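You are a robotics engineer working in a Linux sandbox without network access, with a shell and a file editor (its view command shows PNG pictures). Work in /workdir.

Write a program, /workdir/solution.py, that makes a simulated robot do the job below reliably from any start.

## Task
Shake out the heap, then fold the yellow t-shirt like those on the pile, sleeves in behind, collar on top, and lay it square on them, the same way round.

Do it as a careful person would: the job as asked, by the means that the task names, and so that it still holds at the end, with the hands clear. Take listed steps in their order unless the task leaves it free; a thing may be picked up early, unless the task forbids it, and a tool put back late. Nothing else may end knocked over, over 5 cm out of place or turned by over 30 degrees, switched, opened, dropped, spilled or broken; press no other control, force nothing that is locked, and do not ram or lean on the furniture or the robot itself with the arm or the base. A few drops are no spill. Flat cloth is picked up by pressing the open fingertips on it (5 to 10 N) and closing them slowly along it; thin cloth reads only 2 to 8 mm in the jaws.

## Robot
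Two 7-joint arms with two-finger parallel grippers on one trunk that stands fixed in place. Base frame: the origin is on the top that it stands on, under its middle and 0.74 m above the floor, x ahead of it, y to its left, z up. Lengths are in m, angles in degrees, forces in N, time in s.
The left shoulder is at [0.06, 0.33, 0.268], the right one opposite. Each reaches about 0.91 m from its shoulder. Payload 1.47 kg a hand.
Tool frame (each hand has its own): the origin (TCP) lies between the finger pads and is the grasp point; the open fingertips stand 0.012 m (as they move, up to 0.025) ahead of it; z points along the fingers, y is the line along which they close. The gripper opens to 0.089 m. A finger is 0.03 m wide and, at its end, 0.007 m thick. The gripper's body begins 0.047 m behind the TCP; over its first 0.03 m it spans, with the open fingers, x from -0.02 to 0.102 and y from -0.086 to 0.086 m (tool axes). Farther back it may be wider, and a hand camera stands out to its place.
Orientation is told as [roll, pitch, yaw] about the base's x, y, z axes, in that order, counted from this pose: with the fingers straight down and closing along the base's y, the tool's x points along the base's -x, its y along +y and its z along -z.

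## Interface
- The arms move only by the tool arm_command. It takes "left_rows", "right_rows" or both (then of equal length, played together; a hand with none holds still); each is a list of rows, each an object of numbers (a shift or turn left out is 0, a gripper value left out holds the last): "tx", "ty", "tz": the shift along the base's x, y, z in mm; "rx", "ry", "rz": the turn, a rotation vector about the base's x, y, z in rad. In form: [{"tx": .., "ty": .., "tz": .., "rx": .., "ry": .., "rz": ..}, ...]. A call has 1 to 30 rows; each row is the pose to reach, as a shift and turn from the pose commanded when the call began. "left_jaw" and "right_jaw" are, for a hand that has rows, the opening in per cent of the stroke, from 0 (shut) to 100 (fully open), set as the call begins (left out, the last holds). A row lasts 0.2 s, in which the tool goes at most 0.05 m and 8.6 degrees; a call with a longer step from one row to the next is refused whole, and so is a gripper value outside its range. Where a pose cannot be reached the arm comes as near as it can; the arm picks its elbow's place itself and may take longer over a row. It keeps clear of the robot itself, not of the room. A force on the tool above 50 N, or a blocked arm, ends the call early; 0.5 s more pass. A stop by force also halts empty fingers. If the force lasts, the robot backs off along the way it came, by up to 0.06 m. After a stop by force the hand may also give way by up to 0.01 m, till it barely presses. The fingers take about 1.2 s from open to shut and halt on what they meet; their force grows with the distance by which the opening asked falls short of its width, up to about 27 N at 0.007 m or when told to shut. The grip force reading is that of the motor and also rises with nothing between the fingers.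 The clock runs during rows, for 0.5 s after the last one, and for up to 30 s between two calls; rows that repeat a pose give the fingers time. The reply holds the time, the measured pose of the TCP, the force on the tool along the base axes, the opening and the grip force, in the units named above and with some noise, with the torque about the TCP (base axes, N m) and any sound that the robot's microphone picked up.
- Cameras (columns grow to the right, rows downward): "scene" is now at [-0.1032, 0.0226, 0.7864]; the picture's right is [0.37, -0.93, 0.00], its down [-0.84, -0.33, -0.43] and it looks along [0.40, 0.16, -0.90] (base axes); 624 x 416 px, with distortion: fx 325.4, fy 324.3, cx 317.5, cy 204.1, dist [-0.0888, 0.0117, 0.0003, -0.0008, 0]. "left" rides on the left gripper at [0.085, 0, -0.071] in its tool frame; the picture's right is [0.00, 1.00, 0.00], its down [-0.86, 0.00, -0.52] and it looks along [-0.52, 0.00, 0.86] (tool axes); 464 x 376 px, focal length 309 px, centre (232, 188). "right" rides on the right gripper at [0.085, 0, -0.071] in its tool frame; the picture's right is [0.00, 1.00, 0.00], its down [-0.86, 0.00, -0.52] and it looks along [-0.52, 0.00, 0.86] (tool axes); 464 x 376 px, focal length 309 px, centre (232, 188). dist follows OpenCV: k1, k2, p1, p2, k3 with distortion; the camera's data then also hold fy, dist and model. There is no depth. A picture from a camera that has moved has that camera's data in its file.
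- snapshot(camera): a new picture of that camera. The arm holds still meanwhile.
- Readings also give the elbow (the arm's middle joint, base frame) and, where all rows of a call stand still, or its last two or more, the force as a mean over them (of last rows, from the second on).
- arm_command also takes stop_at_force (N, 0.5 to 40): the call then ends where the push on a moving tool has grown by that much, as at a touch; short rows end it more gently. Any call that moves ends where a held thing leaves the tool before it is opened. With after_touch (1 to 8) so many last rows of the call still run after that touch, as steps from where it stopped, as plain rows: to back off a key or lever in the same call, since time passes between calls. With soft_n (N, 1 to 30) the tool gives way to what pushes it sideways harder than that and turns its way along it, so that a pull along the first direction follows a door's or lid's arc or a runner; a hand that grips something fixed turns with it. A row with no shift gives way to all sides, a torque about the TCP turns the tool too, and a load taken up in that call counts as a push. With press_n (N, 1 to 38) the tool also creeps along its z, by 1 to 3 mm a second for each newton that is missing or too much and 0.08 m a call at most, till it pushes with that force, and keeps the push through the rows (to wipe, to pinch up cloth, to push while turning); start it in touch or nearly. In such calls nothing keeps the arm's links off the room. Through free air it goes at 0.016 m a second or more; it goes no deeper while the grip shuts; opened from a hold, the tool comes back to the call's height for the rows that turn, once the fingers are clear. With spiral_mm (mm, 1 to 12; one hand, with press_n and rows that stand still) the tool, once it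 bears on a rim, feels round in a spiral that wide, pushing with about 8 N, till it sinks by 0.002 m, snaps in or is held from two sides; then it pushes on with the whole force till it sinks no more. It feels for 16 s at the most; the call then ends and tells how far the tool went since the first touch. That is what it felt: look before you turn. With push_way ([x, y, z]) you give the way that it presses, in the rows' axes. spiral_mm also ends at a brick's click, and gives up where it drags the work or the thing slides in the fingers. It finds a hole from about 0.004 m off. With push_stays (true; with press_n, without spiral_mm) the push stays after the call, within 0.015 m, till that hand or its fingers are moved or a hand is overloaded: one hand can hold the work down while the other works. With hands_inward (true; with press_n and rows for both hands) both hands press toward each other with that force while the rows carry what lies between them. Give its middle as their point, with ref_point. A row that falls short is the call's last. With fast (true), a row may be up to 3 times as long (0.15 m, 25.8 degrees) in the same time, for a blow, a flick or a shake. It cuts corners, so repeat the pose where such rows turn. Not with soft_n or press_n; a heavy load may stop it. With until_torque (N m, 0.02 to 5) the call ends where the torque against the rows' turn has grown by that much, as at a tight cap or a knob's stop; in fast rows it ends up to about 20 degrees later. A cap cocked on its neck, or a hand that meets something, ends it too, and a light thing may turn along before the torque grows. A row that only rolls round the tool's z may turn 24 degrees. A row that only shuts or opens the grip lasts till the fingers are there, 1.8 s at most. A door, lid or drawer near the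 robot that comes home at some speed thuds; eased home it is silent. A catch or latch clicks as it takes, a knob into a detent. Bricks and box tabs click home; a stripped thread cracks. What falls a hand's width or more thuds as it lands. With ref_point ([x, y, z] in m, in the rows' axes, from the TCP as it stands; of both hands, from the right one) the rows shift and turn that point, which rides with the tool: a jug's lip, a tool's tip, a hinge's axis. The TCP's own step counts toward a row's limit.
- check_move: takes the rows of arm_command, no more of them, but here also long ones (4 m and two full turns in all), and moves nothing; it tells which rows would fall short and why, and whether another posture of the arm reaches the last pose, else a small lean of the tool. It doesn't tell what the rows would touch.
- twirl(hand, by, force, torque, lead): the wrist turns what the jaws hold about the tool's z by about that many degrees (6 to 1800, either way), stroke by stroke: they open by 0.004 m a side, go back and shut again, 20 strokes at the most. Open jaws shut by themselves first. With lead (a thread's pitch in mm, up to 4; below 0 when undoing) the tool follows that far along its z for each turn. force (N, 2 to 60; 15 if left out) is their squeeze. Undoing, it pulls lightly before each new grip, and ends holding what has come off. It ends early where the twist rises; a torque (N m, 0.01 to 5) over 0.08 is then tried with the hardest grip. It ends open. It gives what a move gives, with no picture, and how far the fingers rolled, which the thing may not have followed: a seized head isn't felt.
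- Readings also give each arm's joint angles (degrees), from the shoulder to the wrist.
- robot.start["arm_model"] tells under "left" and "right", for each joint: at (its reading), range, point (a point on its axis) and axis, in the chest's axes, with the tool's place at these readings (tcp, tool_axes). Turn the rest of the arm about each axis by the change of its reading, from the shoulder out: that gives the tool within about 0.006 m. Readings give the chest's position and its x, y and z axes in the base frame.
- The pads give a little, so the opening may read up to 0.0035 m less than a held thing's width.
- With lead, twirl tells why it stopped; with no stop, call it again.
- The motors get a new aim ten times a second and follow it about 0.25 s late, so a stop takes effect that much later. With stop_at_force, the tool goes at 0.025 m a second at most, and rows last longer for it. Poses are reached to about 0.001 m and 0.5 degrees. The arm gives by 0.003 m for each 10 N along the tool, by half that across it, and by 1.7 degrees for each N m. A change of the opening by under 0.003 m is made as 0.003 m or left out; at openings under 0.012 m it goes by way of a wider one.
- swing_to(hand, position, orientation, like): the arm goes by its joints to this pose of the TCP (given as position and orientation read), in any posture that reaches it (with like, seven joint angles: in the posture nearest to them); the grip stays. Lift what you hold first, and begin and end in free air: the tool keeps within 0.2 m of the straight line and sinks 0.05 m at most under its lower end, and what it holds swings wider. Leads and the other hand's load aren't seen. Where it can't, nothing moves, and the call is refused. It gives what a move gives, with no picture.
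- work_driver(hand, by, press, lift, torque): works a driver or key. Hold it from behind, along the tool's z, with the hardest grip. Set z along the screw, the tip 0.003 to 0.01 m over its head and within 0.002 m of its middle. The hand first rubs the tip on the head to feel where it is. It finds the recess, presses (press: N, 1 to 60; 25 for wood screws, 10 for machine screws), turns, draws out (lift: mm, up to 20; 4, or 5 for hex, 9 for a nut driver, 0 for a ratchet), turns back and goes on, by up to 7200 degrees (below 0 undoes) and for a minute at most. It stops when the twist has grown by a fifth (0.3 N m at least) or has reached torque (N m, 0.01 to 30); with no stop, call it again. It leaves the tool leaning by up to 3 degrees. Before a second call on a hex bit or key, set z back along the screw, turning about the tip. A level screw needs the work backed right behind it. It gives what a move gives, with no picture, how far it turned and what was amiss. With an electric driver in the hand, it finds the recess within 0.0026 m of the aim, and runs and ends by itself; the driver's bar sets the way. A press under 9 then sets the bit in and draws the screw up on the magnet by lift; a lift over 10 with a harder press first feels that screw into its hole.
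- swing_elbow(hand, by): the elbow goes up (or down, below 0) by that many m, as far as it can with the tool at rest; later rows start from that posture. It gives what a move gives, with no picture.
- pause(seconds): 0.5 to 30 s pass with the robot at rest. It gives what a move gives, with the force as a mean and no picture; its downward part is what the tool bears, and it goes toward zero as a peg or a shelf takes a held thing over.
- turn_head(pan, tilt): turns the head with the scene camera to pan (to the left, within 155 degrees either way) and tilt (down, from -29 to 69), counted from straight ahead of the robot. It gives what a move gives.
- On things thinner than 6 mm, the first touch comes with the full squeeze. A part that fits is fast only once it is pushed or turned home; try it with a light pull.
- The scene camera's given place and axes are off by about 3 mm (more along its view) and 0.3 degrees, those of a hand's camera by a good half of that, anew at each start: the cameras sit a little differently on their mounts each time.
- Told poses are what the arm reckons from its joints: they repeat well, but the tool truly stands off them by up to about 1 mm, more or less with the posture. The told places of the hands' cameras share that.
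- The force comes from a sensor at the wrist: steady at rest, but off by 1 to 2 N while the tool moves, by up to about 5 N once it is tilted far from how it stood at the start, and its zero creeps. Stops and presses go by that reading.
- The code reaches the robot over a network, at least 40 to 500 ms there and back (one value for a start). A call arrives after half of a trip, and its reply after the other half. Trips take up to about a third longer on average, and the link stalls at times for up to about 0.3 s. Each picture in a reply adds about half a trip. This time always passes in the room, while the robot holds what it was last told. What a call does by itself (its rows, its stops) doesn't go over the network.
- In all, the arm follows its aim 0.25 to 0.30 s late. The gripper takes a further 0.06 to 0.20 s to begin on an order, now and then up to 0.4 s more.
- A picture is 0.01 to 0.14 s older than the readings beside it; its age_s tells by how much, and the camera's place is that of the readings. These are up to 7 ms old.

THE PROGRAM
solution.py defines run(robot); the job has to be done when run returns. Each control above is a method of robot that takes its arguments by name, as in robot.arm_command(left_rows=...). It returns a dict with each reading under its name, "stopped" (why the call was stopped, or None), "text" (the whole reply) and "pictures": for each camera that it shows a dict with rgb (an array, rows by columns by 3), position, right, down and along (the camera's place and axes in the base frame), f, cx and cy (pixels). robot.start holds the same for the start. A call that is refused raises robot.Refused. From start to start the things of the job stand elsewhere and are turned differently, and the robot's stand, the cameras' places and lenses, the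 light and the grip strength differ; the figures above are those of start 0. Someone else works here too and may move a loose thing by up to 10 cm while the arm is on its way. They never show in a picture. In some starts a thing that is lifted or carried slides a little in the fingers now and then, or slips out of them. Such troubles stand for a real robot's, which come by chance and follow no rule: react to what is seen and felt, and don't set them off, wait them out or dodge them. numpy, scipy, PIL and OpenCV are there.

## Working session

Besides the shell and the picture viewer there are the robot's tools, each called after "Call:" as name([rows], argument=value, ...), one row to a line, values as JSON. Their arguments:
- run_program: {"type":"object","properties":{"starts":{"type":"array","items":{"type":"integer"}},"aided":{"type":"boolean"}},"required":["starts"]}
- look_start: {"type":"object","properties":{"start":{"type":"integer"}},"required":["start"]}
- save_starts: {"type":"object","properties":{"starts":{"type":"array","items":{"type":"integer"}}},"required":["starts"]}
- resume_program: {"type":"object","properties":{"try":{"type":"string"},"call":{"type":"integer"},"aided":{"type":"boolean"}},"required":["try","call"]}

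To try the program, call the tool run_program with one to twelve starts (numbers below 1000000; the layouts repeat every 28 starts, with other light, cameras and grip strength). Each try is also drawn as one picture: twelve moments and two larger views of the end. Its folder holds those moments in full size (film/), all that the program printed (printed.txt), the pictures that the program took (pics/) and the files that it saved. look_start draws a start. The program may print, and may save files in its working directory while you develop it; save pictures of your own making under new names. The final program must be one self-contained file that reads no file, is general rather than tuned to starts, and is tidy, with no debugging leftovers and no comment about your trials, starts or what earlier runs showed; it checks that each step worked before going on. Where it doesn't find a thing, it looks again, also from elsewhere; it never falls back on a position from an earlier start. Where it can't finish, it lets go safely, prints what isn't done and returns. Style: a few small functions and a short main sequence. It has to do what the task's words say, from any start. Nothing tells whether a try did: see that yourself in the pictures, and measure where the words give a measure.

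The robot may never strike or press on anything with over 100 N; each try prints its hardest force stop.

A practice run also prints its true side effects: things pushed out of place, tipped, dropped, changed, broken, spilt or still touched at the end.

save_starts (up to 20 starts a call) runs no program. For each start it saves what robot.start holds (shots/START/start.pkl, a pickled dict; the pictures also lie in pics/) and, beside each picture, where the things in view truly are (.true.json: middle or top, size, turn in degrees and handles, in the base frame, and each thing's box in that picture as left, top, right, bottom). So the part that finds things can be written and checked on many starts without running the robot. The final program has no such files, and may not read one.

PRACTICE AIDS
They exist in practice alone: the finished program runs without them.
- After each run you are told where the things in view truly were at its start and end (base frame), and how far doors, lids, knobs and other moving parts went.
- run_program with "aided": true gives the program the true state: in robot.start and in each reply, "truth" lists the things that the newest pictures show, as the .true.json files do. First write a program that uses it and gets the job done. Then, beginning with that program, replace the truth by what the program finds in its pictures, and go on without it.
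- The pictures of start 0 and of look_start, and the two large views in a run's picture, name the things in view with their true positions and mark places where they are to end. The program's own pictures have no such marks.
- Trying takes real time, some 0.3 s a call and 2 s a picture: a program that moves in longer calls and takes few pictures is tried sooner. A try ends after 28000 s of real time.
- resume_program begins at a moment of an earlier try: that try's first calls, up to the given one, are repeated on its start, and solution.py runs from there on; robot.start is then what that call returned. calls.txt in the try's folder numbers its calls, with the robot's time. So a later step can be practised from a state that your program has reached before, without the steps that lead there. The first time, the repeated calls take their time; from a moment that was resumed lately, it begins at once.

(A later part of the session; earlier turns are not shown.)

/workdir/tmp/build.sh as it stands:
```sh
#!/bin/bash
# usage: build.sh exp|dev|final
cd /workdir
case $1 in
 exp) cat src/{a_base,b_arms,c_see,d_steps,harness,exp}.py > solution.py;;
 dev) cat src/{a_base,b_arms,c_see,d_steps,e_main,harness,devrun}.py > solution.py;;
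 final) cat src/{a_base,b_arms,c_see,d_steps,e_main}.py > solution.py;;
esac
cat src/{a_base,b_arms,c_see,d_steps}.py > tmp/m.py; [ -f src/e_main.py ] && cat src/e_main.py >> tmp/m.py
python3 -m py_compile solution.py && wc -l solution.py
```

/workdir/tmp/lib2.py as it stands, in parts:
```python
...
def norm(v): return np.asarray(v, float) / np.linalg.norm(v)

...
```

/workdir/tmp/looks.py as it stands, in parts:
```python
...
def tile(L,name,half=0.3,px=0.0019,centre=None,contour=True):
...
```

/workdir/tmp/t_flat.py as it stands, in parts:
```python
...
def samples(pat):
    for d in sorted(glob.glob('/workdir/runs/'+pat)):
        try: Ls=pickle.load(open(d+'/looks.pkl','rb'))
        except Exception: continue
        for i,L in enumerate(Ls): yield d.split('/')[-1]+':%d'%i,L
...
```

```bash
cd /workdir; cat tmp/looks.py tmp/t_flat.py tmp/t_plan.py tmp/t_feas.py tmp/fake.py src/res.py; ls runs; ls runs/013_start3; cat runs/013_start3/log.txt | cut -c1-330
```

```text
"""looks.py RUNDIR... : ortho views of every look, with mask, truth and pinches -> tmp/a.png"""
import sys,pickle; sys.path.insert(0,'/workdir/tmp')
from m import *
def unpack(b): return np.unpackbits(b)[:GRID.shape[0]*GRID.shape[1]].reshape(GRID.shape[:2])>0
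def tile(L,name,half=0.3,px=0.0019,centre=None,contour=True):
    sh=unpack(L['shirt']); c=centre_of(sh) if centre is None else centre
    n=int(2*half/px); a=(np.arange(n)-n/2)*px
    pts=np.stack(np.meshgrid(c[0]-a,c[1]-a,indexing='ij'),-1)
    on=(np.abs(local(L['pile'],pts))-(PILE_LENGTH/2,PILE_WIDTH/2)).clip(0); h=PILE_TOP*np.clip(1-length(on)/0.05,0,1)+0.005
    im=np.ascontiguousarray(from_above(L['picture'],h,pts).clip(0,255).astype(np.uint8)[...,::-1])
    P=lambda p:tuple(np.rint(((c-np.asarray(p)[:2])/px+n/2)[::-1]).astype(int).tolist())
    if contour:
        m=at(sh,pts).astype(np.uint8); cv2.drawContours(im,cv2.findContours(m,cv2.RETR_EXTERNAL,cv2.CHAIN_APPROX_NONE)[0],-1,(255,255,255),1)
    txt=name
    for t in L['truth'] or []:
        if t['name']=='yellow t-shirt':
            for i,p in enumerate(t['own_corners']): cv2.circle(im,P(p),3,[(255,0,0),(255,160,0),(0,0,255),(160,0,255)][i],-1)
            cv2.circle(im,P(t['neck']),3,(0,0,0),-1); txt+=' o%.2f'%t['lies_open']
    txt+=' a%.2f'%(area_of(sh)/AREA)
    for h,p in (L['pinches'] or {}).items(): cv2.line(im,P(p[:2]-unit(p[2])*0.022),P(p[:2]+unit(p[2])*0.022),(255,255,0) if h=='left' else (255,0,255),2)
    cv2.putText(im,txt,(3,12),0,0.42,(255,255,255),1)
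    return im
if __name__=='__main__':
    rows=[]
    for d in sys.argv[1:]:
        try: Ls=pickle.load(open(d+'/looks.pkl','rb'))
        except Exception: continue
        rows.append([tile(L,d.split('/')[-1][-11:]+':%d'%i) for i,L in enumerate(Ls)])
    w=min(max(map(len,rows)),6); out=[]
    for r in rows:
        for i in range(0,len(r),w):
            part=r[i:i+w]; out.append(np.hstack(part+[r[0]*0]*(w-len(part))))
    cv2.imwrite('/workdir/tmp/a.png',np.vstack(out))
import sys,glob,pickle,time; sys.path.insert(0,'/workdir/tmp')
from looks import *
def samples(pat):
    for d in sorted(glob.glob('/workdir/runs/'+pat)):
        try: Ls=pickle.load(open(d+'/looks.pkl','rb'))
        except Exception: continue
        for i,L in enumerate(Ls): yield d.split('/')[-1]+':%d'%i,L
def ty(L): return [t for t in L['truth'] if t['name']=='yellow t-shirt'][0]
if __name__=='__main__':
  for n,L in samples('012*'):
    sh=unpack(L['shirt']); tb=unpack(L['table']); t=ty(L); oc=np.array(t['own_corners'])[:,:2]
    if area_of(sh)<0.3*AREA: continue
    res=[]
    t0=time.time()
    for sa in (0.84,0.91,0.98):
      for sc in (0.86,0.96):
        lines=[np.array(l)*(sa,sc) for l in FLAT_OUTLINE]
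        p,m_=fit_outline(sh,lines,centre_of(sh),0.064,np.arange(0,360,6),tb); res.append((round(m_,2),sa,sc,round(wrap(p[2]-azimuth(np.array(t['neck'][:2])-oc[:2].mean(0))))))
    print(n,t['lies_open'],sorted(res)[::-1][:3],round(time.time()-t0,1))
import sys,json,time; sys.path.insert(0,'/workdir/tmp')
from m import *
import m, draw_lay as D
def site_of(k):
    l=D.L[str(k)]; s=Site.__new__(Site); T=D.table(l)
    s.table=cv2.fillPoly(np.zeros(GRID.shape[:2],np.uint8),[np.rint((T-GRID[0,0])/CELL).astype(np.int32)[:,::-1]],1)>0
    s.pile=np.array([*l['pile'][:2],l['pile'][2]+90]); s.draw_charts(); return s
if __name__=='__main__':
  for which in (0,1,2):
    ims=[]
    for k in range(28):
        s=site_of(k); im=D.base(k); first=collar_hand(s)
        if which==0: span,hang,sen,nx,nc=0.43,0.28,(1,-1),lambda sense:{h:(-sense*0.28,SIDE[h]*0.13) for h in HANDS},lambda a,b:0
        if which==1: span,hang,sen,nx,nc=0.27,0.42,(1,),lambda sense:{h:(-sense*0.195,SIDE[h]*0.14) for h in HANDS},lambda a,b:0
        if which==2: span,hang,sen,nx,nc=0.28,0.206,(1,),lambda sense:{h:(-sense*(0.16 if h==first else -0.005),-sense*CREASE) for h in HANDS},lambda angle,sense:(wrap(angle+90*sense+90*SIDE[first]-90)/85)**6
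        pose,sense=plan_lay(s,span,hang,sen,nx,nc)
        cv2.polylines(im,[D.px(place(pose,[(0,.16),(0,-.16),(-sense*hang,-.16),(-sense*hang,.16)]))],True,(0,220,250),2)
        for h in HANDS:
            col=(255,0,0) if h=='left' else (255,0,255)
            cv2.line(im,*[tuple(p) for p in D.px(place(pose,[(0,SIDE[h]*span/2),(-sense*hang,SIDE[h]*span/2)])).tolist()],col,1)
            cv2.circle(im,tuple(D.px(place(pose,nx(sense)[h]))[0].tolist()),4,col,-1)
        cv2.putText(im,'%d %d %s %.2f'%(pose[2],sense,first[0],sum(at(s.pinch_cost[h],place(pose,nx(sense)[h])) for h in HANDS)),(150,20),0,0.5,(0,0,0),1)
        ims.append(im[:240,40:310])
    cv2.imwrite('/workdir/tmp/p%d.png'%which,np.vstack([np.hstack(ims[i:i+7]) for i in range(0,28,7)]))
  cv2.imwrite('/workdir/tmp/a.png',np.vstack([cv2.imread('/workdir/tmp/p%d.png'%w) for w in (1,2)]))
import sys; sys.path.insert(0,'/workdir/tmp')
from t_plan import *
ims=[]
post=length(GRID-(0.01,0)); foot={h:length(GRID-SHOULDER[h][:2]) for h in HANDS}
for k in range(28):
    s=site_of(k); im=D.base(k); best=None
    sh=np.arange(-0.4,0.401,0.01); O=lattice(sh,sh).reshape(-1,1,2)+(0.4,0.1)
    for sense in (1,-1):
      for ang in np.arange(-60,61,5):
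        A=axes(ang); P=lambda pts:O+np.reshape(pts,(-1,2))@A
        body=P(lattice(-sense*np.linspace(0,0.40,6),np.linspace(-0.15,0.15,5)))
        ok=(at(s.from_edge,body).min(1)>-0.01)&(at(post,body).min(1)>0.08)&(np.minimum(at(foot['left'],body),at(foot['right'],body)).min(1)>0.075)
        clear=np.full(len(O),1.0)
        for h in HANDS:
            path=P(lattice(-sense*np.linspace(0,0.40,5),[SIDE[h]*0.13])); pin=P([(-sense*0.185,SIDE[h]*0.135)])
            ok&=(at(post,path).min(1)>0.11)&(at(foot[h],path).min(1)>0.21)&(at(foot[h],path).max(1)<0.8)
            ok&=(at(post,pin).min(1)>0.14)&(at(foot[h],pin).min(1)>0.23)&(at(foot[h],pin).max(1)<0.72)&(at(s.from_edge,pin).min(1)>0.035)
            o='left' if h=='right' else 'right'; ok&=(at(foot[o],path).min(1)>0.24)&(path[...,0].min(1)>0.1)
            clear=np.minimum(clear,at(s.from_pile,pin)[:,0])
        clear=np.where(ok,clear,-1)
        if best is None or clear.max()>best[0]: best=(clear.max(),np.array([*O[clear.argmax(),0],ang]),sense)
    c,pose,sense=best
    cv2.polylines(im,[D.px(place(pose,[(0,.16),(0,-.16),(-sense*.41,-.16),(-sense*.41,.16)]))],True,(0,220,250),2)
    for h in HANDS: cv2.circle(im,tuple(D.px(place(pose,(-sense*0.185,SIDE[h]*0.135)))[0].tolist()),4,(255,0,0),-1)
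    cv2.putText(im,'%d: %.3f a%d s%d'%(k,c,pose[2],sense),(120,20),0,0.5,(0,0,0),1); ims.append(im[:240,40:310])
cv2.imwrite('/workdir/tmp/a.png',np.vstack([np.hstack(ims[i:i+7]) for i in range(0,28,7)]))
import pickle, json, sys, runpy, numpy as np, os
from scipy.spatial.transform import Rotation as Rot
class Fake:
    class Refused(Exception): pass
    def __init__(s,i):
        s.start=pickle.load(open(f'/workdir/shots/{i}/start.pkl','rb')); s.start['truth']=json.load(open(f'/workdir/shots/{i}/pics/000_scene.true.json'))['things']; s.cur=dict(s.start); s.cur['text']=''; s.cur['stopped']=None
    def arm_command(s,**k):
        c=dict(s.cur)
        for h in('left','right'):
            rows=k.get(h+'_rows')
            if not rows: continue
            assert len(rows)<=30
            A=np.array([[r.get(n,0) for n in('tx','ty','tz','rx','ry','rz')] for r in [{}]+rows]); f=3 if k.get('fast') else 1
            assert np.linalg.norm(np.diff(A[:,:3],axis=0),axis=1).max()<=50*f
            R=Rot.from_rotvec(A[:,3:]); assert np.degrees((R[1:]*R[:-1].inv()).magnitude()).max()<=8.6*f, np.degrees((R[1:]*R[:-1].inv()).magnitude())
            c[h+'_position']=list(np.array(c[h+'_position'])+A[-1,:3]/1000)
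            c[h+'_orientation']=list((R[-1]*Rot.from_euler('xyz',c[h+'_orientation'],degrees=True)).as_euler('xyz',degrees=True)); n=len(rows); q=list(c[h+'_joint angles']); sg=1 if h=='left' else -1; p=c[h+'_position']; ph=np.degrees(np.arctan2(p[1]-0.33*sg,p[0]-0.06)); q[6]=sg*((c[h+'_orientation'][2]+180-ph+180)%360-180); c[h+'_joint angles']=q
            if k.get(h+'_jaw') is not None: c[h+'_finger_gap']=max(0.003,k[h+'_jaw']*0.00089)
        c['time_s']+=0.2*n+0.7; s.cur=c; return c
    def swing_to(s,hand,position,orientation,like):
        c=dict(s.cur); c[hand+'_position']=position; c[hand+'_orientation']=orientation; c[hand+'_joint angles']=like; s.cur=c; return c
    def snapshot(s,camera): return dict(pictures={c:s.start['pictures']['scene'] for c in ('scene','left','right')},truth=s.start['truth'],text='')
    def check_move(s,**k): return dict(text='every row is in reach')
    def pause(s,**k): return s.cur
    def turn_head(s,**k): return s.cur
os.chdir('/tmp'); runpy.run_path('/workdir/solution.py')['run'](Fake(int(sys.argv[1])))

def old_site(arms, path, i):
    L = pickle.load(open(path + "/looks.pkl", "rb"))[i]
    unpack = lambda b: np.unpackbits(b)[:GRID.shape[0] * GRID.shape[1]].reshape(GRID.shape[:2]) > 0
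    site = Site.__new__(Site); site.arms = arms; site.table = unpack(L["table"]); site.pile = L["pile"]; site.draw_charts()
    return site, unpack(L["shirt"]), L
def peek(arms, tag, cams=("scene",)):
    for c in cams:
        arms.picture(c)
        log(tag, c, [(t["name"][:10], t["centre"], t.get("yaw")) for t in SPY.truth])
def run(robot):
    global SPY
    SPY = Spy(robot)
    try: main(SPY)
    except (Setback, robot.Refused) as e:
        log(traceback.format_exc()); print("aborted", repr(e))
003_start1
004_start20
005_start20
006_start20
006_start23
006_start27
006_start3
007_start20
007_start23
007_start27
007_start3
008_start20
008_start23
008_start27
008_start3
009_start20
009_start27
009_start37
009_start48
009_start55
009_start9
010_start20
010_start27
010_start37
010_start48
010_start55
010_start9
011_start20
011_start23
011_start26
011_start27
011_start3
011_start9
012_start0
012_start1
012_start17
012_start19
012_start2
012_start26
013_start0
013_start1
013_start13
013_start17
013_start18
013_start19
013_start2
013_start20
013_start24
013_start26
013_start3
013_start8
014_start26
calls.txt
film
film.png
log.txt
looks.pkl
pics
printed.txt
solution.py
[0 0 r0] variant 0 0.035 -0.003 35 True
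[4 9 r21] fit_outline -> [[0.46, 0.328, 200.5], 0.914]
[7 16 r33] fit_outline -> [[0.463, 0.333, 200.0], 0.919]
[7 16 r33] pile [0.463, 0.333, 200.0] [0.459, 0.33, 0.039] 199.0
[11 23 r46] LOOK 0 area 0.21 {'top_z': 0.073, 'own_corners': [[0.5, -0.033, 0.002], [0.471, 0.054, 0.002], [0.44, 0.08, 0.001], [0.482, -0.098, 0.001]], 'neck': [0.337, 0.003, 0.002], 'lies_open': 0.2}
[11 23 r46] TAKE {'right': [0.512, -0.093, 103.276], 'left': [0.427, 0.082, 103.276]} [90, [[0.35, 0.0]], 50]
[16 31 r62] has_moved -> False
[17 31 r63] has_moved -> False
[20 44 r235] press_and_close l [0.429, 0.079, 0.004, 13.199, 0.406, -0.418] gap=0.0032 gf=28 F=[0.7, -0.1, 7.3] q=[33, 16, 1, 134, 0, 29, 48] | r [0.513, -0.091, 0.007, 13.3, -0.046, 0.195] gap=0.0040 gf=6 F=[-0.3, 1.1, 8.2] q=[29, 25, -2, 119, 2, 36, 13] |
[22 53 r391]   TEXT arm_command ["stopped in row 13 (right hand): the force on the tool changed by as much as was asked; the commanded pose now lies on the row's line, as far along as the tool got"]
[23 55 r415] pull_taut l [0.256, 0.199, 0.455, 6.999, 0.0, 0.0] gap=0.0032 gf=27 F=[0.7, -1.0, -0.3] q=[35, -37, -1, 107, 0, 110, 41] | r [0.4, -0.199, 0.455, 7.1, 0.0, 0.0] gap=0.0040 gf=6 F=[-0.6, 1.0, -0.3] q=[26, -15, -4, 90, -1, 105, 15] |
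[24 58 r457] plan_lay -> [[0.59, -0.08, 5.0], 1]
[26 65 r536] before let_go l [0.572, 0.131, 0.01, -7.848, 0.0, 0.0] gap=0.0032 gf=28 F=[0.2, -1.0, 0.7] q=[28, 31, -7, 109, 5, 40, 10] | r [0.608, -0.291, 0.01, -7.747, 0.0, 0.0] gap=0.0036 gf=5 F=[-0.4, 1.1, 0.1] q=[17, 32, -14, 109, 11, 41, 5] |
[29 72 r604] hang_by_corners -> [[0.59, -0.08, 5.0], 1, 0.423]
[36 88 r629] LOOK 1 area 0.65 {'top_z': 0.031, 'own_corners': [[0.37, -0.287, 0.002], [0.329, 0.011, 0.003], [0.575, 0.133, 0.009], [0.544, -0.318, 0.012]], 'neck': [0.457, -0.078, 0.006], 'lies_open': 0.64}
[36 88 r631] fit_outline -> [[0.339, -0.126, 8.0], 0.902]
[36 88 r631] find_hem -> [[0.361, -0.284], [0.317, 0.033]]
[36 88 r631] pinch_at_corner -> [0.331, 0.009, 88.0]
[36 88 r631] pinch_at_corner -> [0.365, -0.264, 108.0]
[36 88 r631] TAKE {'left': [0.331, 0.009, 88.0], 'right': [0.365, -0.264, 108.0]} [90, [[0.35, 0.0]], 35]
[41 96 r644] has_moved -> False
[42 96 r645] has_moved -> False
[45 108 r733] press_and_close l [0.333, 0.007, 0.003, -2.101, 0.392, -0.215] gap=0.0036 gf=5 F=[0.1, -1.1, 6.8] q=[47, 13, 3, 139, -2, 27, 49] | r [0.368, -0.263, 0.003, 18.4, 0.38, 0.126] gap=0.0032 gf=28 F=[-0.7, 2.1, 6.3] q=[-33, -4, 47, 161, 8, 22, -12] |
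[47 113 r774]   TEXT arm_command ["stopped in row 2 (left hand): the force on the tool changed by as much as was asked; the commanded pose now lies on the row's line, as far along as the tool got"]
[48 115 r783] pull_taut l [0.311, 0.141, 0.457, -2.101, 0.0, 0.0] gap=0.0032 gf=3 F=[0.4, -1.1, -0.1] q=[42, -23, -3, 97, -1, 107, 37] | r [0.345, -0.138, 0.457, 18.2, 0.0, 0.0] gap=0.0032 gf=28 F=[-0.1, 1.0, -0.1] q=[-24, -26, 37, 92, 17, 108, -2] |
[49 118 r805] plan_lay -> [[0.64, -0.01, 0.0], 1]
[51 125 r859] before let_go l [0.64, 0.13, 0.01, -9.213, 0.0, 0.0] gap=0.0032 gf=4 F=[0.1, -1.1, 0.5] q=[29, 42, -12, 91, 11, 48, 3] | r [0.64, -0.15, 0.01, 11.087, 0.0, 0.0] gap=0.0032 gf=28 F=[-0.6, 1.4, 0.5] q=[-16, 49, 42, 91, -39, 55, 29] |
[54 132 r915] hang_by_corners -> [[0.64, -0.01, 0.0], 1, 0.281]
[61 148 r938] LOOK 2 area 0.84 {'top_z': 0.031, 'own_corners': [[0.636, -0.173, 0.006], [0.63, 0.122, 0.021], [0.341, 0.11, 0.018], [0.411, -0.205, 0.001]], 'neck': [0.28, -0.021, 0.002], 'lies_open': 0.81}
[61 148 r938] fit_outline -> [[0.46, -0.02, 180.0], 0.595]
[61 148 r938] fit_outline -> [[0.475, -0.02, 180.0], 0.799]
[61 148 r938] fit_outline -> [[0.463, -0.02, 180.0], 0.619]
[61 148 r938] find_flat -> [0.475, -0.02, 180.0]
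[61 148 r938] middle_pinches -> [[0.483, -0.157, 180.0], [0.483, 0.119, 180.0]]
[61 148 r938] collar_hand -> right
[61 148 r938] plan_lay -> [[0.44, 0.07, 45.0], 1]
[61 148 r938] TAKE {'left': [0.483, 0.119, 180.0], 'right': [0.483, -0.157, 180.0]} [135.0, [[0.44, 0.07], [0.294, -0.076]]]
[66 155 r948] has_moved -> False
[67 155 r950] has_moved -> False
[70 168 r1044] press_and_close l [0.485, 0.119, 0.003, -89.899, 0.4, -0.199] gap=0.0040 gf=7 F=[0.1, 1.3, 8.6] q=[14, 21, 12, 128, -8, 31, -57] | r [0.485, -0.158, 0.003, 89.9, 0.1, -0.0] gap=0.0036 gf=28 F=[-0.9, -0.7, 7.5] q=[13, 19, 9, 131, -6, 30, -64] |
[72 173 r1075]   TEXT arm_command ["stopped in row 3 (left hand): the force on the tool changed by as much as was asked; the commanded pose now lies on the row's line, as far along as the tool got"]
[73 174 r1081] pull_taut l [0.482, 0.126, 0.281, -89.999, 0.0, 0.0] gap=0.0040 gf=6 F=[0.4, -0.2, -0.4] q=[11, -2, 15, 106, 0, 76, -64] | r [0.483, -0.165, 0.281, 90.0, 0.0, 0.0] gap=0.0036 gf=28 F=[-0.2, 0.4, 0.0] q=[11, -5, 10, 110, 1, 76, -70] |
[75 180 r1124] before let_go l [0.337, 0.173, 0.019, -45.123, 0.0, 0.0] gap=0.0036 gf=6 F=[0.6, 0.1, -0.1] q=[0, -6, 31, 160, 8, 26, -21] | r [0.543, -0.033, 0.01, 134.877, 0.0, 0.0] gap=0.0036 gf=28 F=[-0.7, -0.5, 1.7] q=[24, 34, 9, 104, -8, 43, -98] |
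[85 202 r1194] LOOK 3 area 0.51 {'top_z': 0.034, 'own_corners': [[0.414, -0.16, 0.006], [0.212, 0.057, 0.002], [0.264, 0.079, 0.025], [0.538, -0.101, 0.001]], 'neck': [0.317, -0.075, 0.005], 'lies_open': 0.5}
[85 202 r1194] fit_outline -> [[0.469, 0.085, 227.0], 0.902]
[85 202 r1194] find_half -> [[0.469, 0.085, 227.0], 0.231]
[85 202 r1194] collar_hand -> right
[85 202 r1194] TAKE {'left': [0.526, 0.012, 317.0], 'right': [0.409, -0.114, 317.0]} [20.0, [[0.445, 0.427], [0.51, 0.25]]]
[90 209 r1208] has_moved -> False
[91 209 r1209] has_moved -> False
[94 220 r1265] press_and_close l [0.527, 0.009, 0.005, 47.1, 0.288, -0.131] gap=0.0047 gf=28 F=[0.3, 0.6, 8.3] q=[35, 34, 0, 105, 0, 41, 82] | r [0.411, -0.113, 0.005, 46.9, 0.346, 0.224] gap=0.0068 gf=16 F=[0.6, 0.0, 6.7] q=[32, 12, 0, 141, 0, 27, -15] |
[97 232 r1361] before let_go l [0.581, 0.299, 0.068, 20.948, 0.0, 0.0] gap=0.0044 gf=27 F=[-0.5, 1.0, 1.7] q=[15, 21, -12, 115, 6, 45, 21] | r [0.423, 0.242, 0.068, 20.748, 0.0, 0.0] gap=0.0065 gf=15 F=[-0.1, 0.7, 0.2] q=[50, 51, 12, 66, -10, 65, 41] |
[107 252 r1404] LOOK 4 area 0.28 {'top_z': 0.094, 'own_corners': [[0.38, 0.258, 0.051], [0.405, 0.294, 0.051], [0.468, 0.297, 0.055], [0.447, 0.367, 0.066]], 'neck': [0.372, 0.295, 0.054], 'lies_open': 0.27}
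```

View /workdir/start0/pics/000_scene.png

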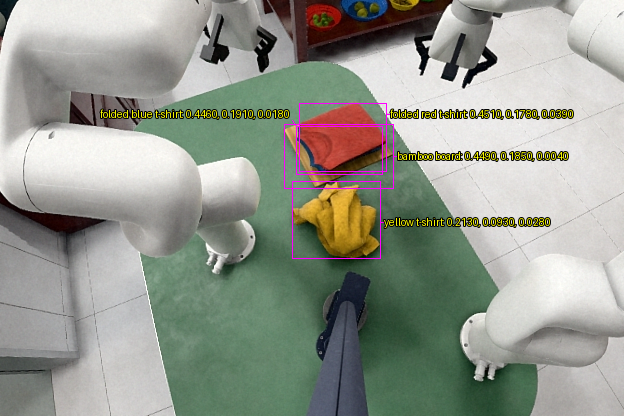

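```bash
cd /workdir; bash tmp/build.sh exp; python3 tmp/looks.py runs/013_start3 runs/013_start18 runs/013_start20 runs/013_start1
```

```text
801 solution.py
```

View /workdir/tmp/a.png

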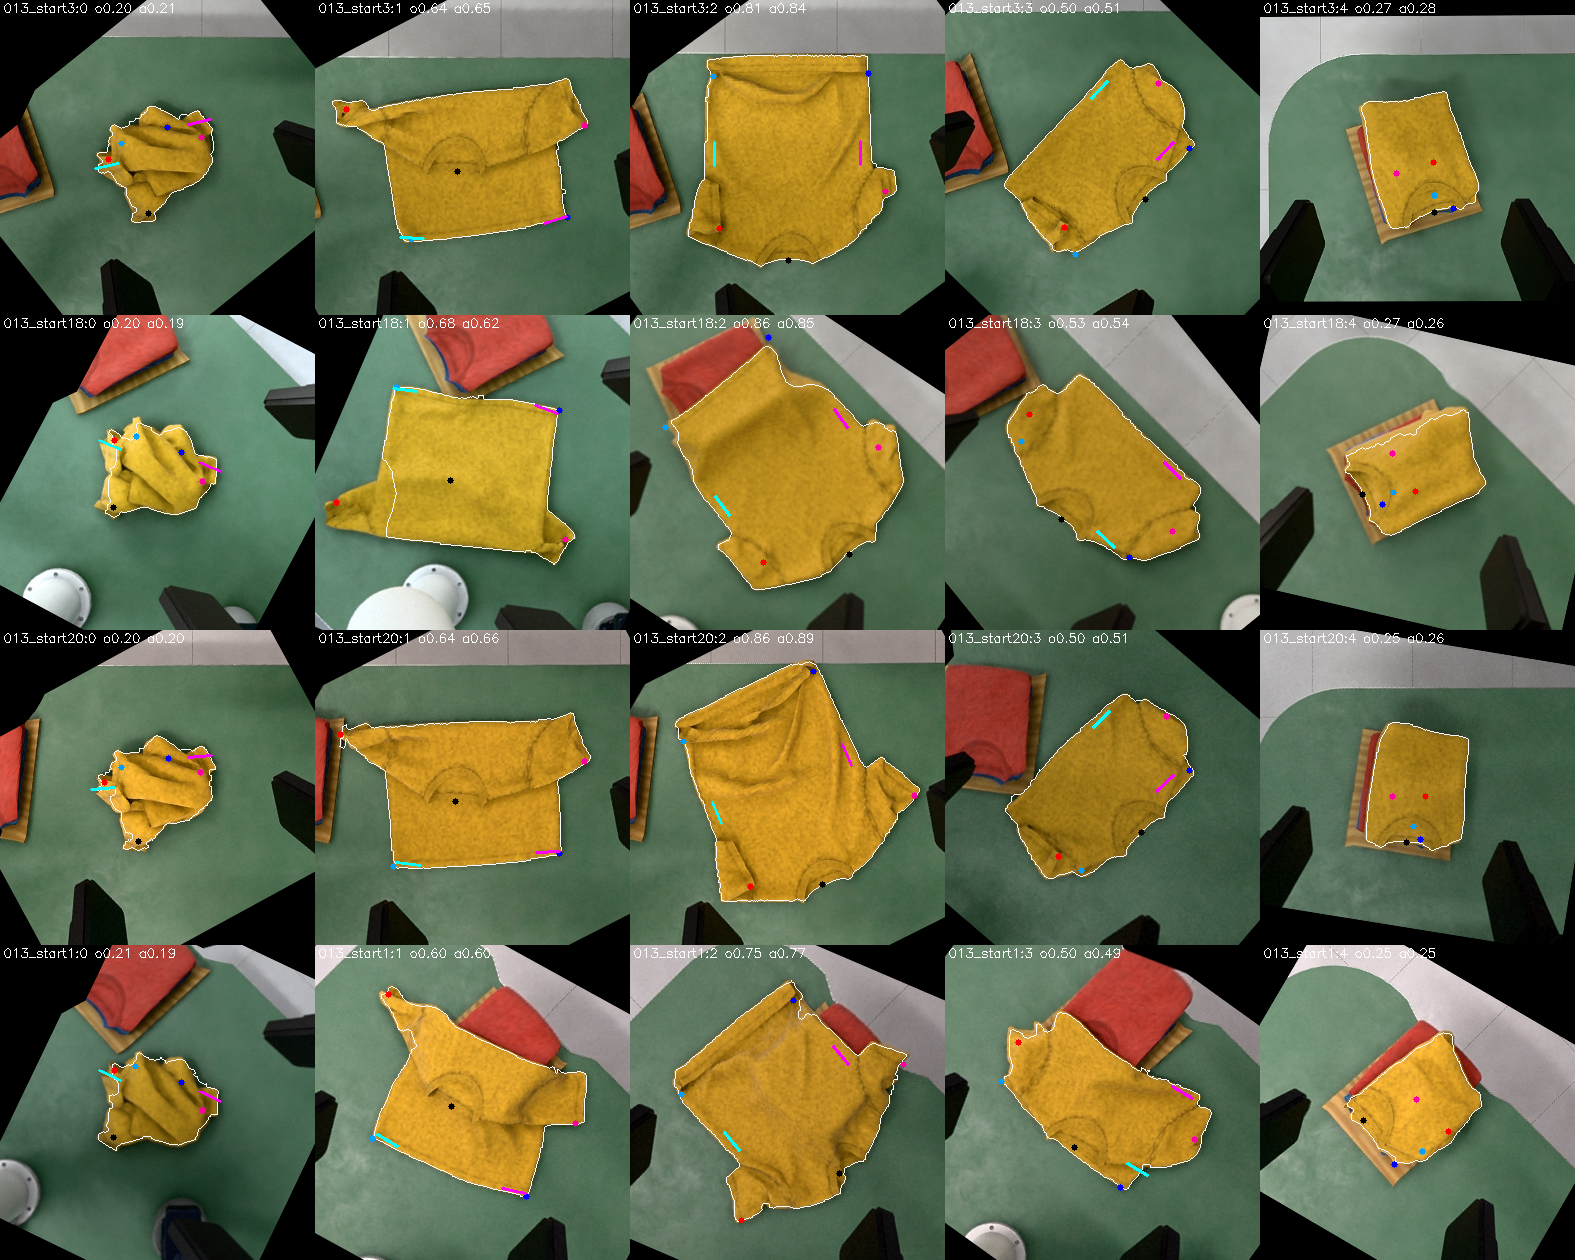

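View /workdir/runs/013_start3/film.png

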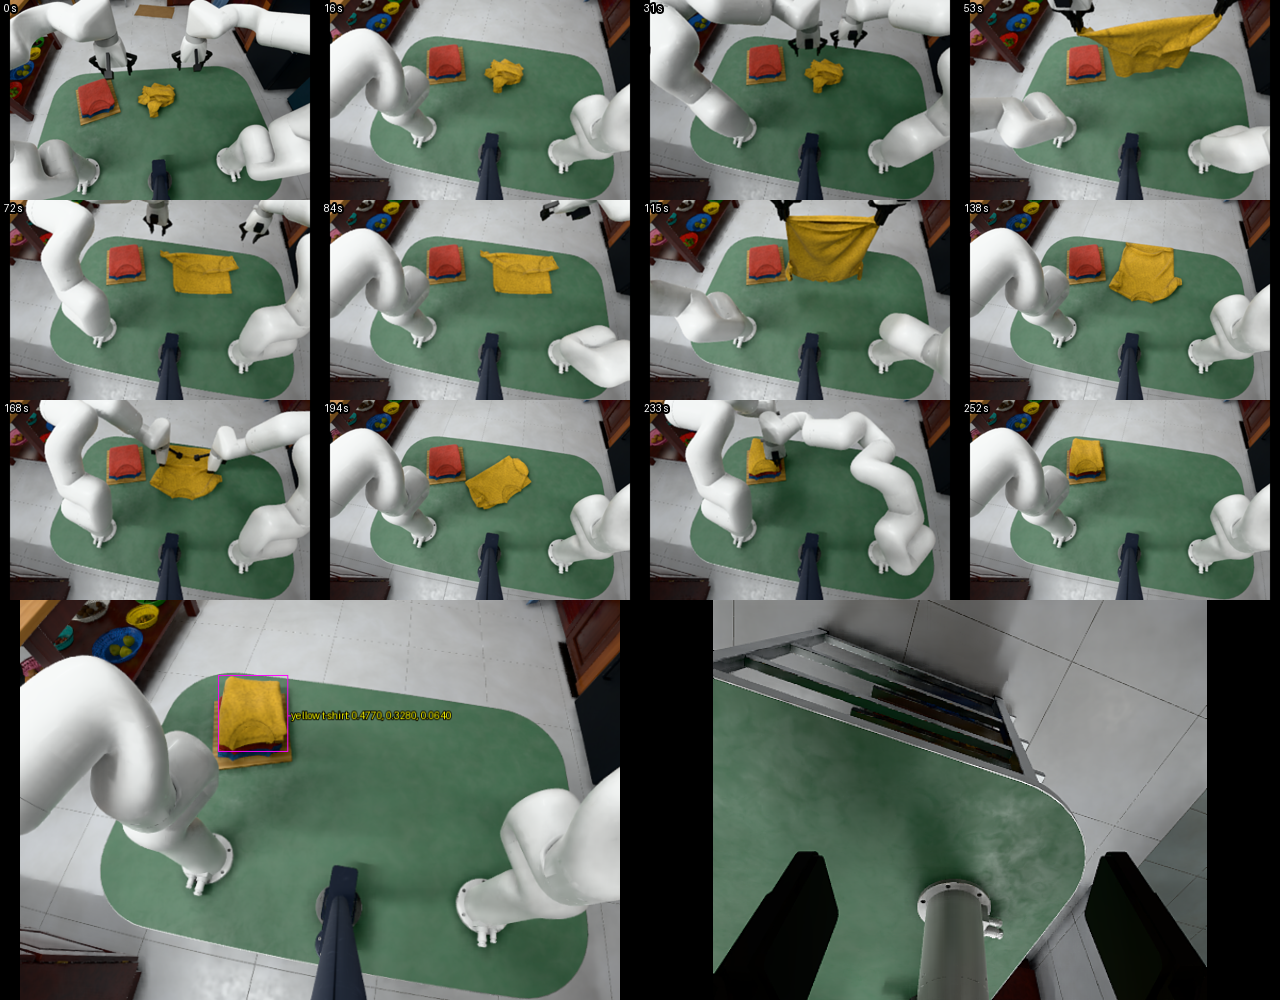

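```bash
cd /workdir; cat tmp/draw_lay.py; python3 tmp/t_feas.py
```

```text
import json,cv2,numpy as np
L=json.load(open('/workdir/tmp/layouts.json'))
S=230
def px(p): p=np.atleast_2d(p); return np.stack([(0.75-p[:,1])*S,(0.85-p[:,0])*S],-1).round().astype(np.int32)
def R(a): return np.array([[np.cos(a),-np.sin(a)],[np.sin(a),np.cos(a)]])
def table(l):
    cx,cy,a=l['table']; r=0.175; P=[]
    for k,(sx,sy) in enumerate([(1,1),(-1,1),(-1,-1),(1,-1)]):
        for t in np.linspace(0,np.pi/2,10)+k*np.pi/2: P.append([sx*(0.6-r)+r*np.cos(t),sy*(0.4-r)+r*np.sin(t)])
    return np.array(P)@R(a).T+[cx,cy]
def rect(c,yaw,w,h): return np.array([[w,h],[-w,h],[-w,-h],[w,-h]])/2@R(np.radians(yaw)).T+c
def base(k):
    l=L[str(k)]; im=np.full((int(1.2*S),int(1.5*S),3),230,np.uint8)
    cv2.fillPoly(im,[px(table(l))],(120,160,110))
    cv2.fillPoly(im,[px(rect(l['board'][:2],l['board'][2],0.22,0.25))],(90,160,200))
    cv2.fillPoly(im,[px(rect(l['pile'][:2],l['pile'][2],0.189,0.229))],(70,70,220))
    a=np.radians(l['pile'][2]+90); c=np.array(l['pile'][:2])+0.1*np.array([np.cos(a),np.sin(a)])
    cv2.circle(im,tuple(px(c)[0].tolist()),6,(0,0,90),-1)
    for p,r in(((0.06,0.33),0.066),((0.06,-0.33),0.066),((0,0),0.05)): cv2.circle(im,tuple(px(p)[0].tolist()),int(r*S),(60,60,60),-1)
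    cv2.putText(im,str(k),(5,20),0,0.6,(0,0,0),2)
    return im
if __name__=='__main__':
    ims=[]
    for k in range(28):
        im=base(k); cv2.circle(im,tuple(px(L[str(k)]['heap'])[0].tolist()),int(0.11*S),(0,200,240),2); ims.append(im)
    ims+=[ims[0]*0]*2
    cv2.imwrite('/workdir/tmp/a.png',np.vstack([np.hstack(ims[i:i+6]) for i in range(0,30,6)]))
```

View /workdir/tmp/a.png

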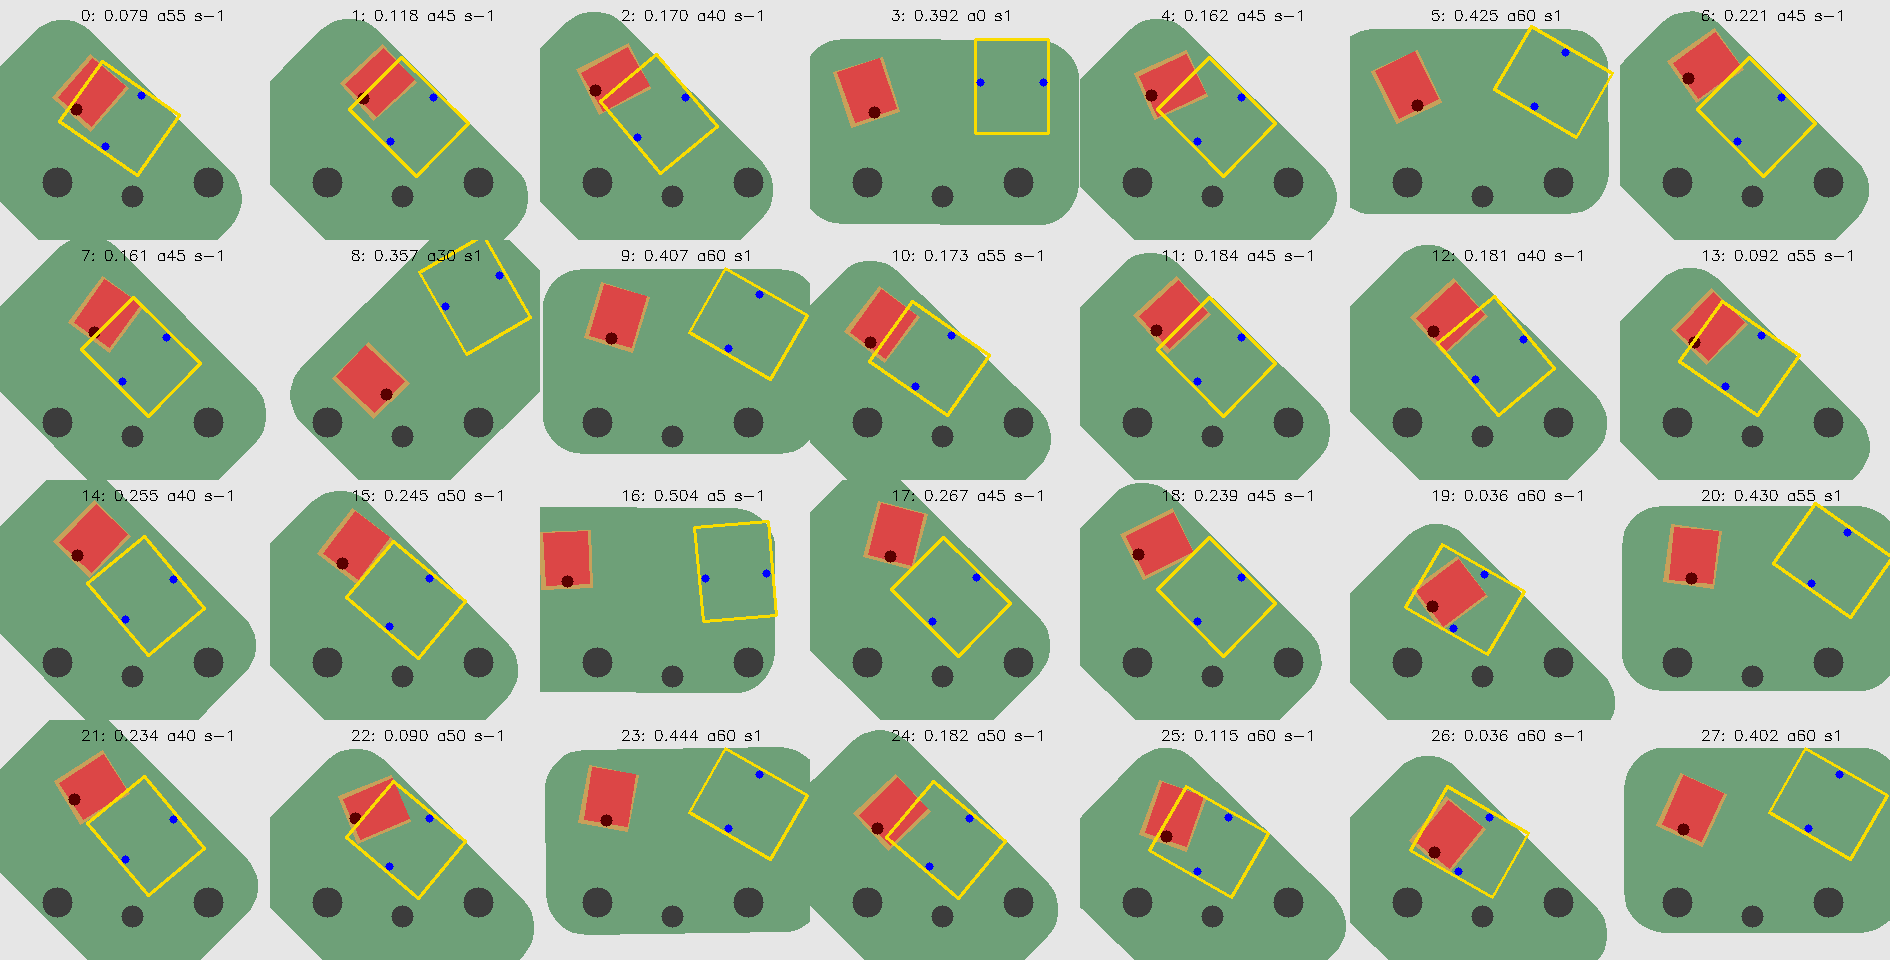

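```bash
cd /workdir; grep -h -E "TEXT|REFUSED" runs/01[23]_*/log.txt | grep -v "changed by as much" | cut -c1-420 | sed 's/^\[[^]]*\]//' | sort | uniq -c | sort -rn | head -50; python3 - <<'E'
import pickle,json,numpy as np
s=pickle.load(open('/workdir/shots/0/start.pkl','rb'))
for j in s['arm_model']['left']['joints'] if 'joints' in s['arm_model']['left'] else s['arm_model']['left']: print(j)
L=json.load(open('/workdir/tmp/layouts.json'))
for k in range(28):
    t=[t for t in json.load(open(f'/workdir/shots/{k}/pics/000_scene.true.json'))['things'] if t['name']=='yellow t-shirt']
    if not t: print(k,'none'); continue
    t=t[0]; oc=np.array(t['own_corners'])[:,:2]; d=oc[2]-oc[3]; n=np.array(t['neck'][:2])-oc[3]; l=L[str(k)]
    print(k,'table %.0f'%np.degrees(l['table'][2]),'sleeves %.0f %.3f'%(np.degrees(np.arctan2(d[1],d[0])),np.linalg.norm(d)),'neck-rs %.0f %.3f'%(np.degrees(np.arctan2(n[1],n[0])),np.linalg.norm(n)),'heap',t['centre'],'pile',np.round(l['pile'],2), 'dir %.0f'%(l['pile'][2]+90))
E
```

```text
      1  REFUSED swing_to {'hand': 'right', 'position': [0.45200000000000007, 0.050000000000000044, 0.184], 'orientation': [6.3611093629270335e-15, 0.0, 109.81379324549567], 'like': [44.10946374663943, 0.0, 0.0, 100.0, 0.0, 80.0, 114.29567050114377]} it found no way there; nothing moved
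      1  REFUSED swing_to {'hand': 'right', 'position': [0.45200000000000007, 0.050000000000000044, 0.184], 'orientation': [0.0, 0.0, -70.18620675450433], 'like': [44.10946374663943, 0.0, 0.0, 100.0, 0.0, 80.0, -65.70432949885623]} it found no way there; nothing moved
      1  REFUSED swing_to {'hand': 'right', 'position': [0.38121848143627346, -0.1042106589008768, 0.184], 'orientation': [2.5444437451708134e-14, -1.2722218725854067e-14, -42.99999999999997], 'like': [35.10396507308266, 0.0, 0.0, 100.0, 0.0, 80.0, -101.89603492691731]} it found no way there; nothing moved
      1  REFUSED swing_to {'hand': 'right', 'position': [0.38121848143627346, -0.1042106589008768, 0.184], 'orientation': [1.2722218725854067e-14, 0.0, 137.00000000000003], 'like': [35.10396507308266, 0.0, 0.0, 100.0, 0.0, 80.0, 78.10396507308269]} it found no way there; nothing moved
      1  REFUSED swing_to {'hand': 'right', 'position': [0.372868423966467, -0.21521673932366384, 0.184], 'orientation': [0.0, 0.0, -138.0], 'like': [20.14676945645676, 0.0, 0.0, 100.0, 0.0, 80.0, -21.853230543543305]} it found no way there; nothing moved
      1    TEXT arm_command ['stopped in row 3 (right hand): the held thing left the tool; the commanded pose is now the measured one']
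      1    TEXT arm_command ['left hand out of reach, approached as far as the arm can: row 3 (row 3: joint 1 at its end (1 is at the shoulder); short by 0.006 m and 0.0 degrees)']
at
range
point
axis
slides
tcp
tool_axes
0 table 45 sleeves 41 0.183 neck-rs 83 0.176 heap [0.213, 0.093, 0.028] pile [ 0.45  0.18 49.  ] dir 139
1 table 45 sleeves 66 0.183 neck-rs 107 0.177 heap [0.229, 0.05, 0.028] pile [ 0.5  0.1 44. ] dir 134
2 table 45 sleeves 38 0.183 neck-rs 79 0.177 heap [0.276, 0.153, 0.028] pile [ 0.51  0.25 29.  ] dir 119
3 table 90 sleeves 103 0.183 neck-rs 145 0.177 heap [0.437, -0.016, 0.028] pile [  0.46   0.33 109.  ] dir 199
4 table 45 sleeves 67 0.184 neck-rs 109 0.177 heap [0.184, 0.061, 0.028] pile [ 0.48  0.18 25.  ] dir 115
5 table 90 sleeves 91 0.184 neck-rs 133 0.178 heap [0.505, 0.079, 0.028] pile [  0.48   0.33 117.  ] dir 207
6 table 45 sleeves 52 0.182 neck-rs 94 0.176 heap [0.331, 0.049, 0.028] pile [ 0.57  0.2  36.  ] dir 126
7 table 45 sleeves 60 0.182 neck-rs 102 0.177 heap [0.327, 0.007, 0.028] pile [ 0.53  0.11 55.  ] dir 145
8 table 135 sleeves 166 0.183 neck-rs -152 0.177 heap [0.412, -0.04, 0.028] pile [  0.25   0.14 137.  ] dir 227
9 table 90 sleeves 110 0.183 neck-rs 152 0.176 heap [0.416, -0.006, 0.028] pile [ 0.52  0.24 74.  ] dir 164
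10 table 45 sleeves 56 0.183 neck-rs 97 0.177 heap [0.162, 0.069, 0.028] pile [ 0.49  0.26 54.  ] dir 144
11 table 45 sleeves 34 0.184 neck-rs 76 0.178 heap [0.187, 0.007, 0.028] pile [ 0.53  0.17 43.  ] dir 133
12 table 45 sleeves 82 0.183 neck-rs 123 0.177 heap [0.288, 0.046, 0.028] pile [ 0.52  0.14 43.  ] dir 133
13 table 45 sleeves 47 0.183 neck-rs 89 0.177 heap [0.161, 0.086, 0.028] pile [ 0.48  0.18 46.  ] dir 136
14 table 45 sleeves 79 0.184 neck-rs 121 0.178 heap [0.365, 0.04, 0.028] pile [ 0.6   0.17 46.  ] dir 136
15 table 45 sleeves 43 0.183 neck-rs 85 0.177 heap [0.321, 0.035, 0.028] pile [ 0.57  0.2  53.  ] dir 143
16 table 90 sleeves 108 0.183 neck-rs 150 0.177 heap [0.48, 0.184, 0.028] pile [ 0.51  0.46 93.  ] dir 183
17 table 45 sleeves 50 0.183 neck-rs 92 0.177 heap [0.394, 0.033, 0.028] pile [ 0.62  0.2  76.  ] dir 166
18 table 45 sleeves 65 0.184 neck-rs 107 0.177 heap [0.305, 0.151, 0.028] pile [ 0.57  0.23 27.  ] dir 117
19 table 45 sleeves 82 0.183 neck-rs 123 0.177 heap [0.131, 0.019, 0.028] pile [ 0.36  0.14 37.  ] dir 127
20 table 90 sleeves 96 0.183 neck-rs 138 0.176 heap [0.484, -0.093, 0.028] pile [ 0.52  0.26 84.  ] dir 174
21 table 45 sleeves 37 0.183 neck-rs 79 0.177 heap [0.36, 0.02, 0.028] pile [ 0.56  0.17 33.  ] dir 123
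22 table 45 sleeves 63 0.183 neck-rs 105 0.177 heap [0.255, -0.014, 0.028] pile [ 0.46  0.12 23.  ] dir 113
23 table 91 sleeves 103 0.183 neck-rs 145 0.177 heap [0.5, -0.009, 0.028] pile [ 0.52  0.28 81.  ] dir 171
24 table 45 sleeves 65 0.184 neck-rs 107 0.177 heap [0.315, 0.013, 0.028] pile [ 0.45  0.21 45.  ] dir 135
25 table 46 sleeves 70 0.184 neck-rs 111 0.178 heap [0.187, 0.019, 0.028] pile [ 0.44  0.17 71.  ] dir 161
26 table 45 sleeves 55 0.183 neck-rs 97 0.177 heap [0.214, -0.011, 0.028] pile [ 0.36  0.15 51.  ] dir 141
27 table 90 sleeves 79 0.183 neck-rs 121 0.177 heap [0.413, -0.088, 0.028] pile [ 0.47  0.26 66.  ] dir 156
```

```bash
cd /workdir; for d in runs/01[23]_*; do echo $d; grep -E "press_and_close" $d/log.txt | sed -E 's/.*l \[([^]]*)\] gap=([0-9.]+) gf=([0-9]+).*r \[([^]]*)\] gap=([0-9.]+) gf=([0-9]+).*/\2 \5/' | tr '\n' ';'; echo; python3 - <<E
import pickle,numpy as np
try:
  Ls=pickle.load(open('$d/looks.pkl','rb'))
  print('   red',[ [ (t['centre'][0],t['centre'][1],round(t['yaw'])) for t in L['truth'] if t['name'].startswith('folded red')] for L in Ls])
except Exception as e: print(e)
E
done
```

```text
runs/012_start0
0.0047 0.0031;0.0043 0.0035;
   red [[(0.451, 0.178, 49)], [(0.452, 0.178, 49)], [(0.452, 0.178, 49)]]
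runs/012_start1
0.0029 0.0032;0.0047 0.0040;
   red [[(0.495, 0.1, 44)], [(0.495, 0.1, 44)], [(0.495, 0.1, 44)]]
runs/012_start17
0.0036 0.0040;0.0036 0.0036;
   red [[(0.616, 0.203, 76)], [], []]
runs/012_start19
0.0065 0.0028;0.0043 0.0025;
   red [[(0.361, 0.139, 37)], [], [(0.36, 0.159, 35)]]
runs/012_start2
0.0040 0.0032;0.0040 0.0040;
   red [[(0.507, 0.25, 29)], [(0.529, 0.247, 28)], [(0.529, 0.247, 28)]]
runs/012_start26
0.0049 0.0032;0.0035 0.0041;
   red [[(0.355, 0.147, 51)], [(0.355, 0.148, 51)], [(0.355, 0.147, 51)]]
runs/013_start0
0.0047 0.0031;0.0039 0.0000;0.0035 0.0000;0.0035 0.0000;
   red [[(0.451, 0.178, 49)], [(0.451, 0.178, 49)]]
runs/013_start1
0.0029 0.0032;0.0040 0.0044;0.0040 0.0040;0.0036 0.0065;
   red [[(0.495, 0.1, 44)], [(0.513, 0.091, 44)], [(0.513, 0.091, 44)], [], [(0.524, 0.086, 46)]]
runs/013_start13
0.0040 0.0032;0.0027 0.0000;0.0027 0.0200;
   red [[], []]
runs/013_start17
0.0068 0.0036;
   red [[(0.616, 0.203, 76)], []]
runs/013_start18
0.0029 0.0029;0.0032 0.0047;0.0040 0.0040;0.0068 0.0068;
   red [[], [], [], [], [(0.569, 0.238, 29)]]
runs/013_start19
0.0037 0.0031;0.0025 0.0025;0.0000 0.0040;
   red [[(0.361, 0.139, 37)], [(0.361, 0.139, 37)], [(0.362, 0.148, 38)]]
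runs/013_start2
0.0036 0.0032;0.0040 0.0029;0.0040 0.0040;
   red [[(0.507, 0.25, 29)], [], [(0.509, 0.252, 29)]]
runs/013_start20
0.0036 0.0050;0.0023 0.0033;0.0063 0.0040;0.0069 0.0069;
   red [[], [], [], [], [(0.524, 0.258, 84)]]
runs/013_start24
0.0036 0.0036;0.0000 0.0036;0.0000 0.0036;0.0000 0.0036;
   red [[(0.453, 0.214, 45)], [(0.453, 0.214, 45)]]
runs/013_start26
0.0052 0.0035;0.0041 0.0035;0.0043 0.0035;
   red [[(0.355, 0.147, 51)], [], [(0.349, 0.162, 50)], [(0.35, 0.205, 51)]]
runs/013_start3
0.0032 0.0040;0.0036 0.0032;0.0040 0.0036;0.0047 0.0068;
   red [[], [], [], [], [(0.459, 0.33, 109)]]
runs/013_start8
0.0041 0.0033;0.0037 0.0044;0.0037 0.0037;
   red [[(0.248, 0.143, 137)], [], [], []]
```

```bash
cd /workdir; python3 - <<'E'
import sys; sys.path.insert(0,'tmp')
from t_flat import *
ims=[tile(L,n[4:],half=0.32,px=0.0021) for n,L in samples('01[23]*') if n.split(':')[1]!='0' and n.split(':')[0] not in ('013_start3','013_start18','013_start20','013_start1')]
ims+=[ims[0]*0]*(-len(ims)%6)
cv2.imwrite('tmp/a.png',np.vstack([np.hstack(ims[i:i+6]) for i in range(0,len(ims),6)]))
ims=[tile(L,n[4:],half=0.16,px=0.001) for n,L in samples('013*') if n.split(':')[1]=='0']
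cv2.imwrite('tmp/b.png',np.vstack([np.hstack(ims[i:i+6]) for i in range(0,len(ims),6)]))
E
```

```text
(no output)
```

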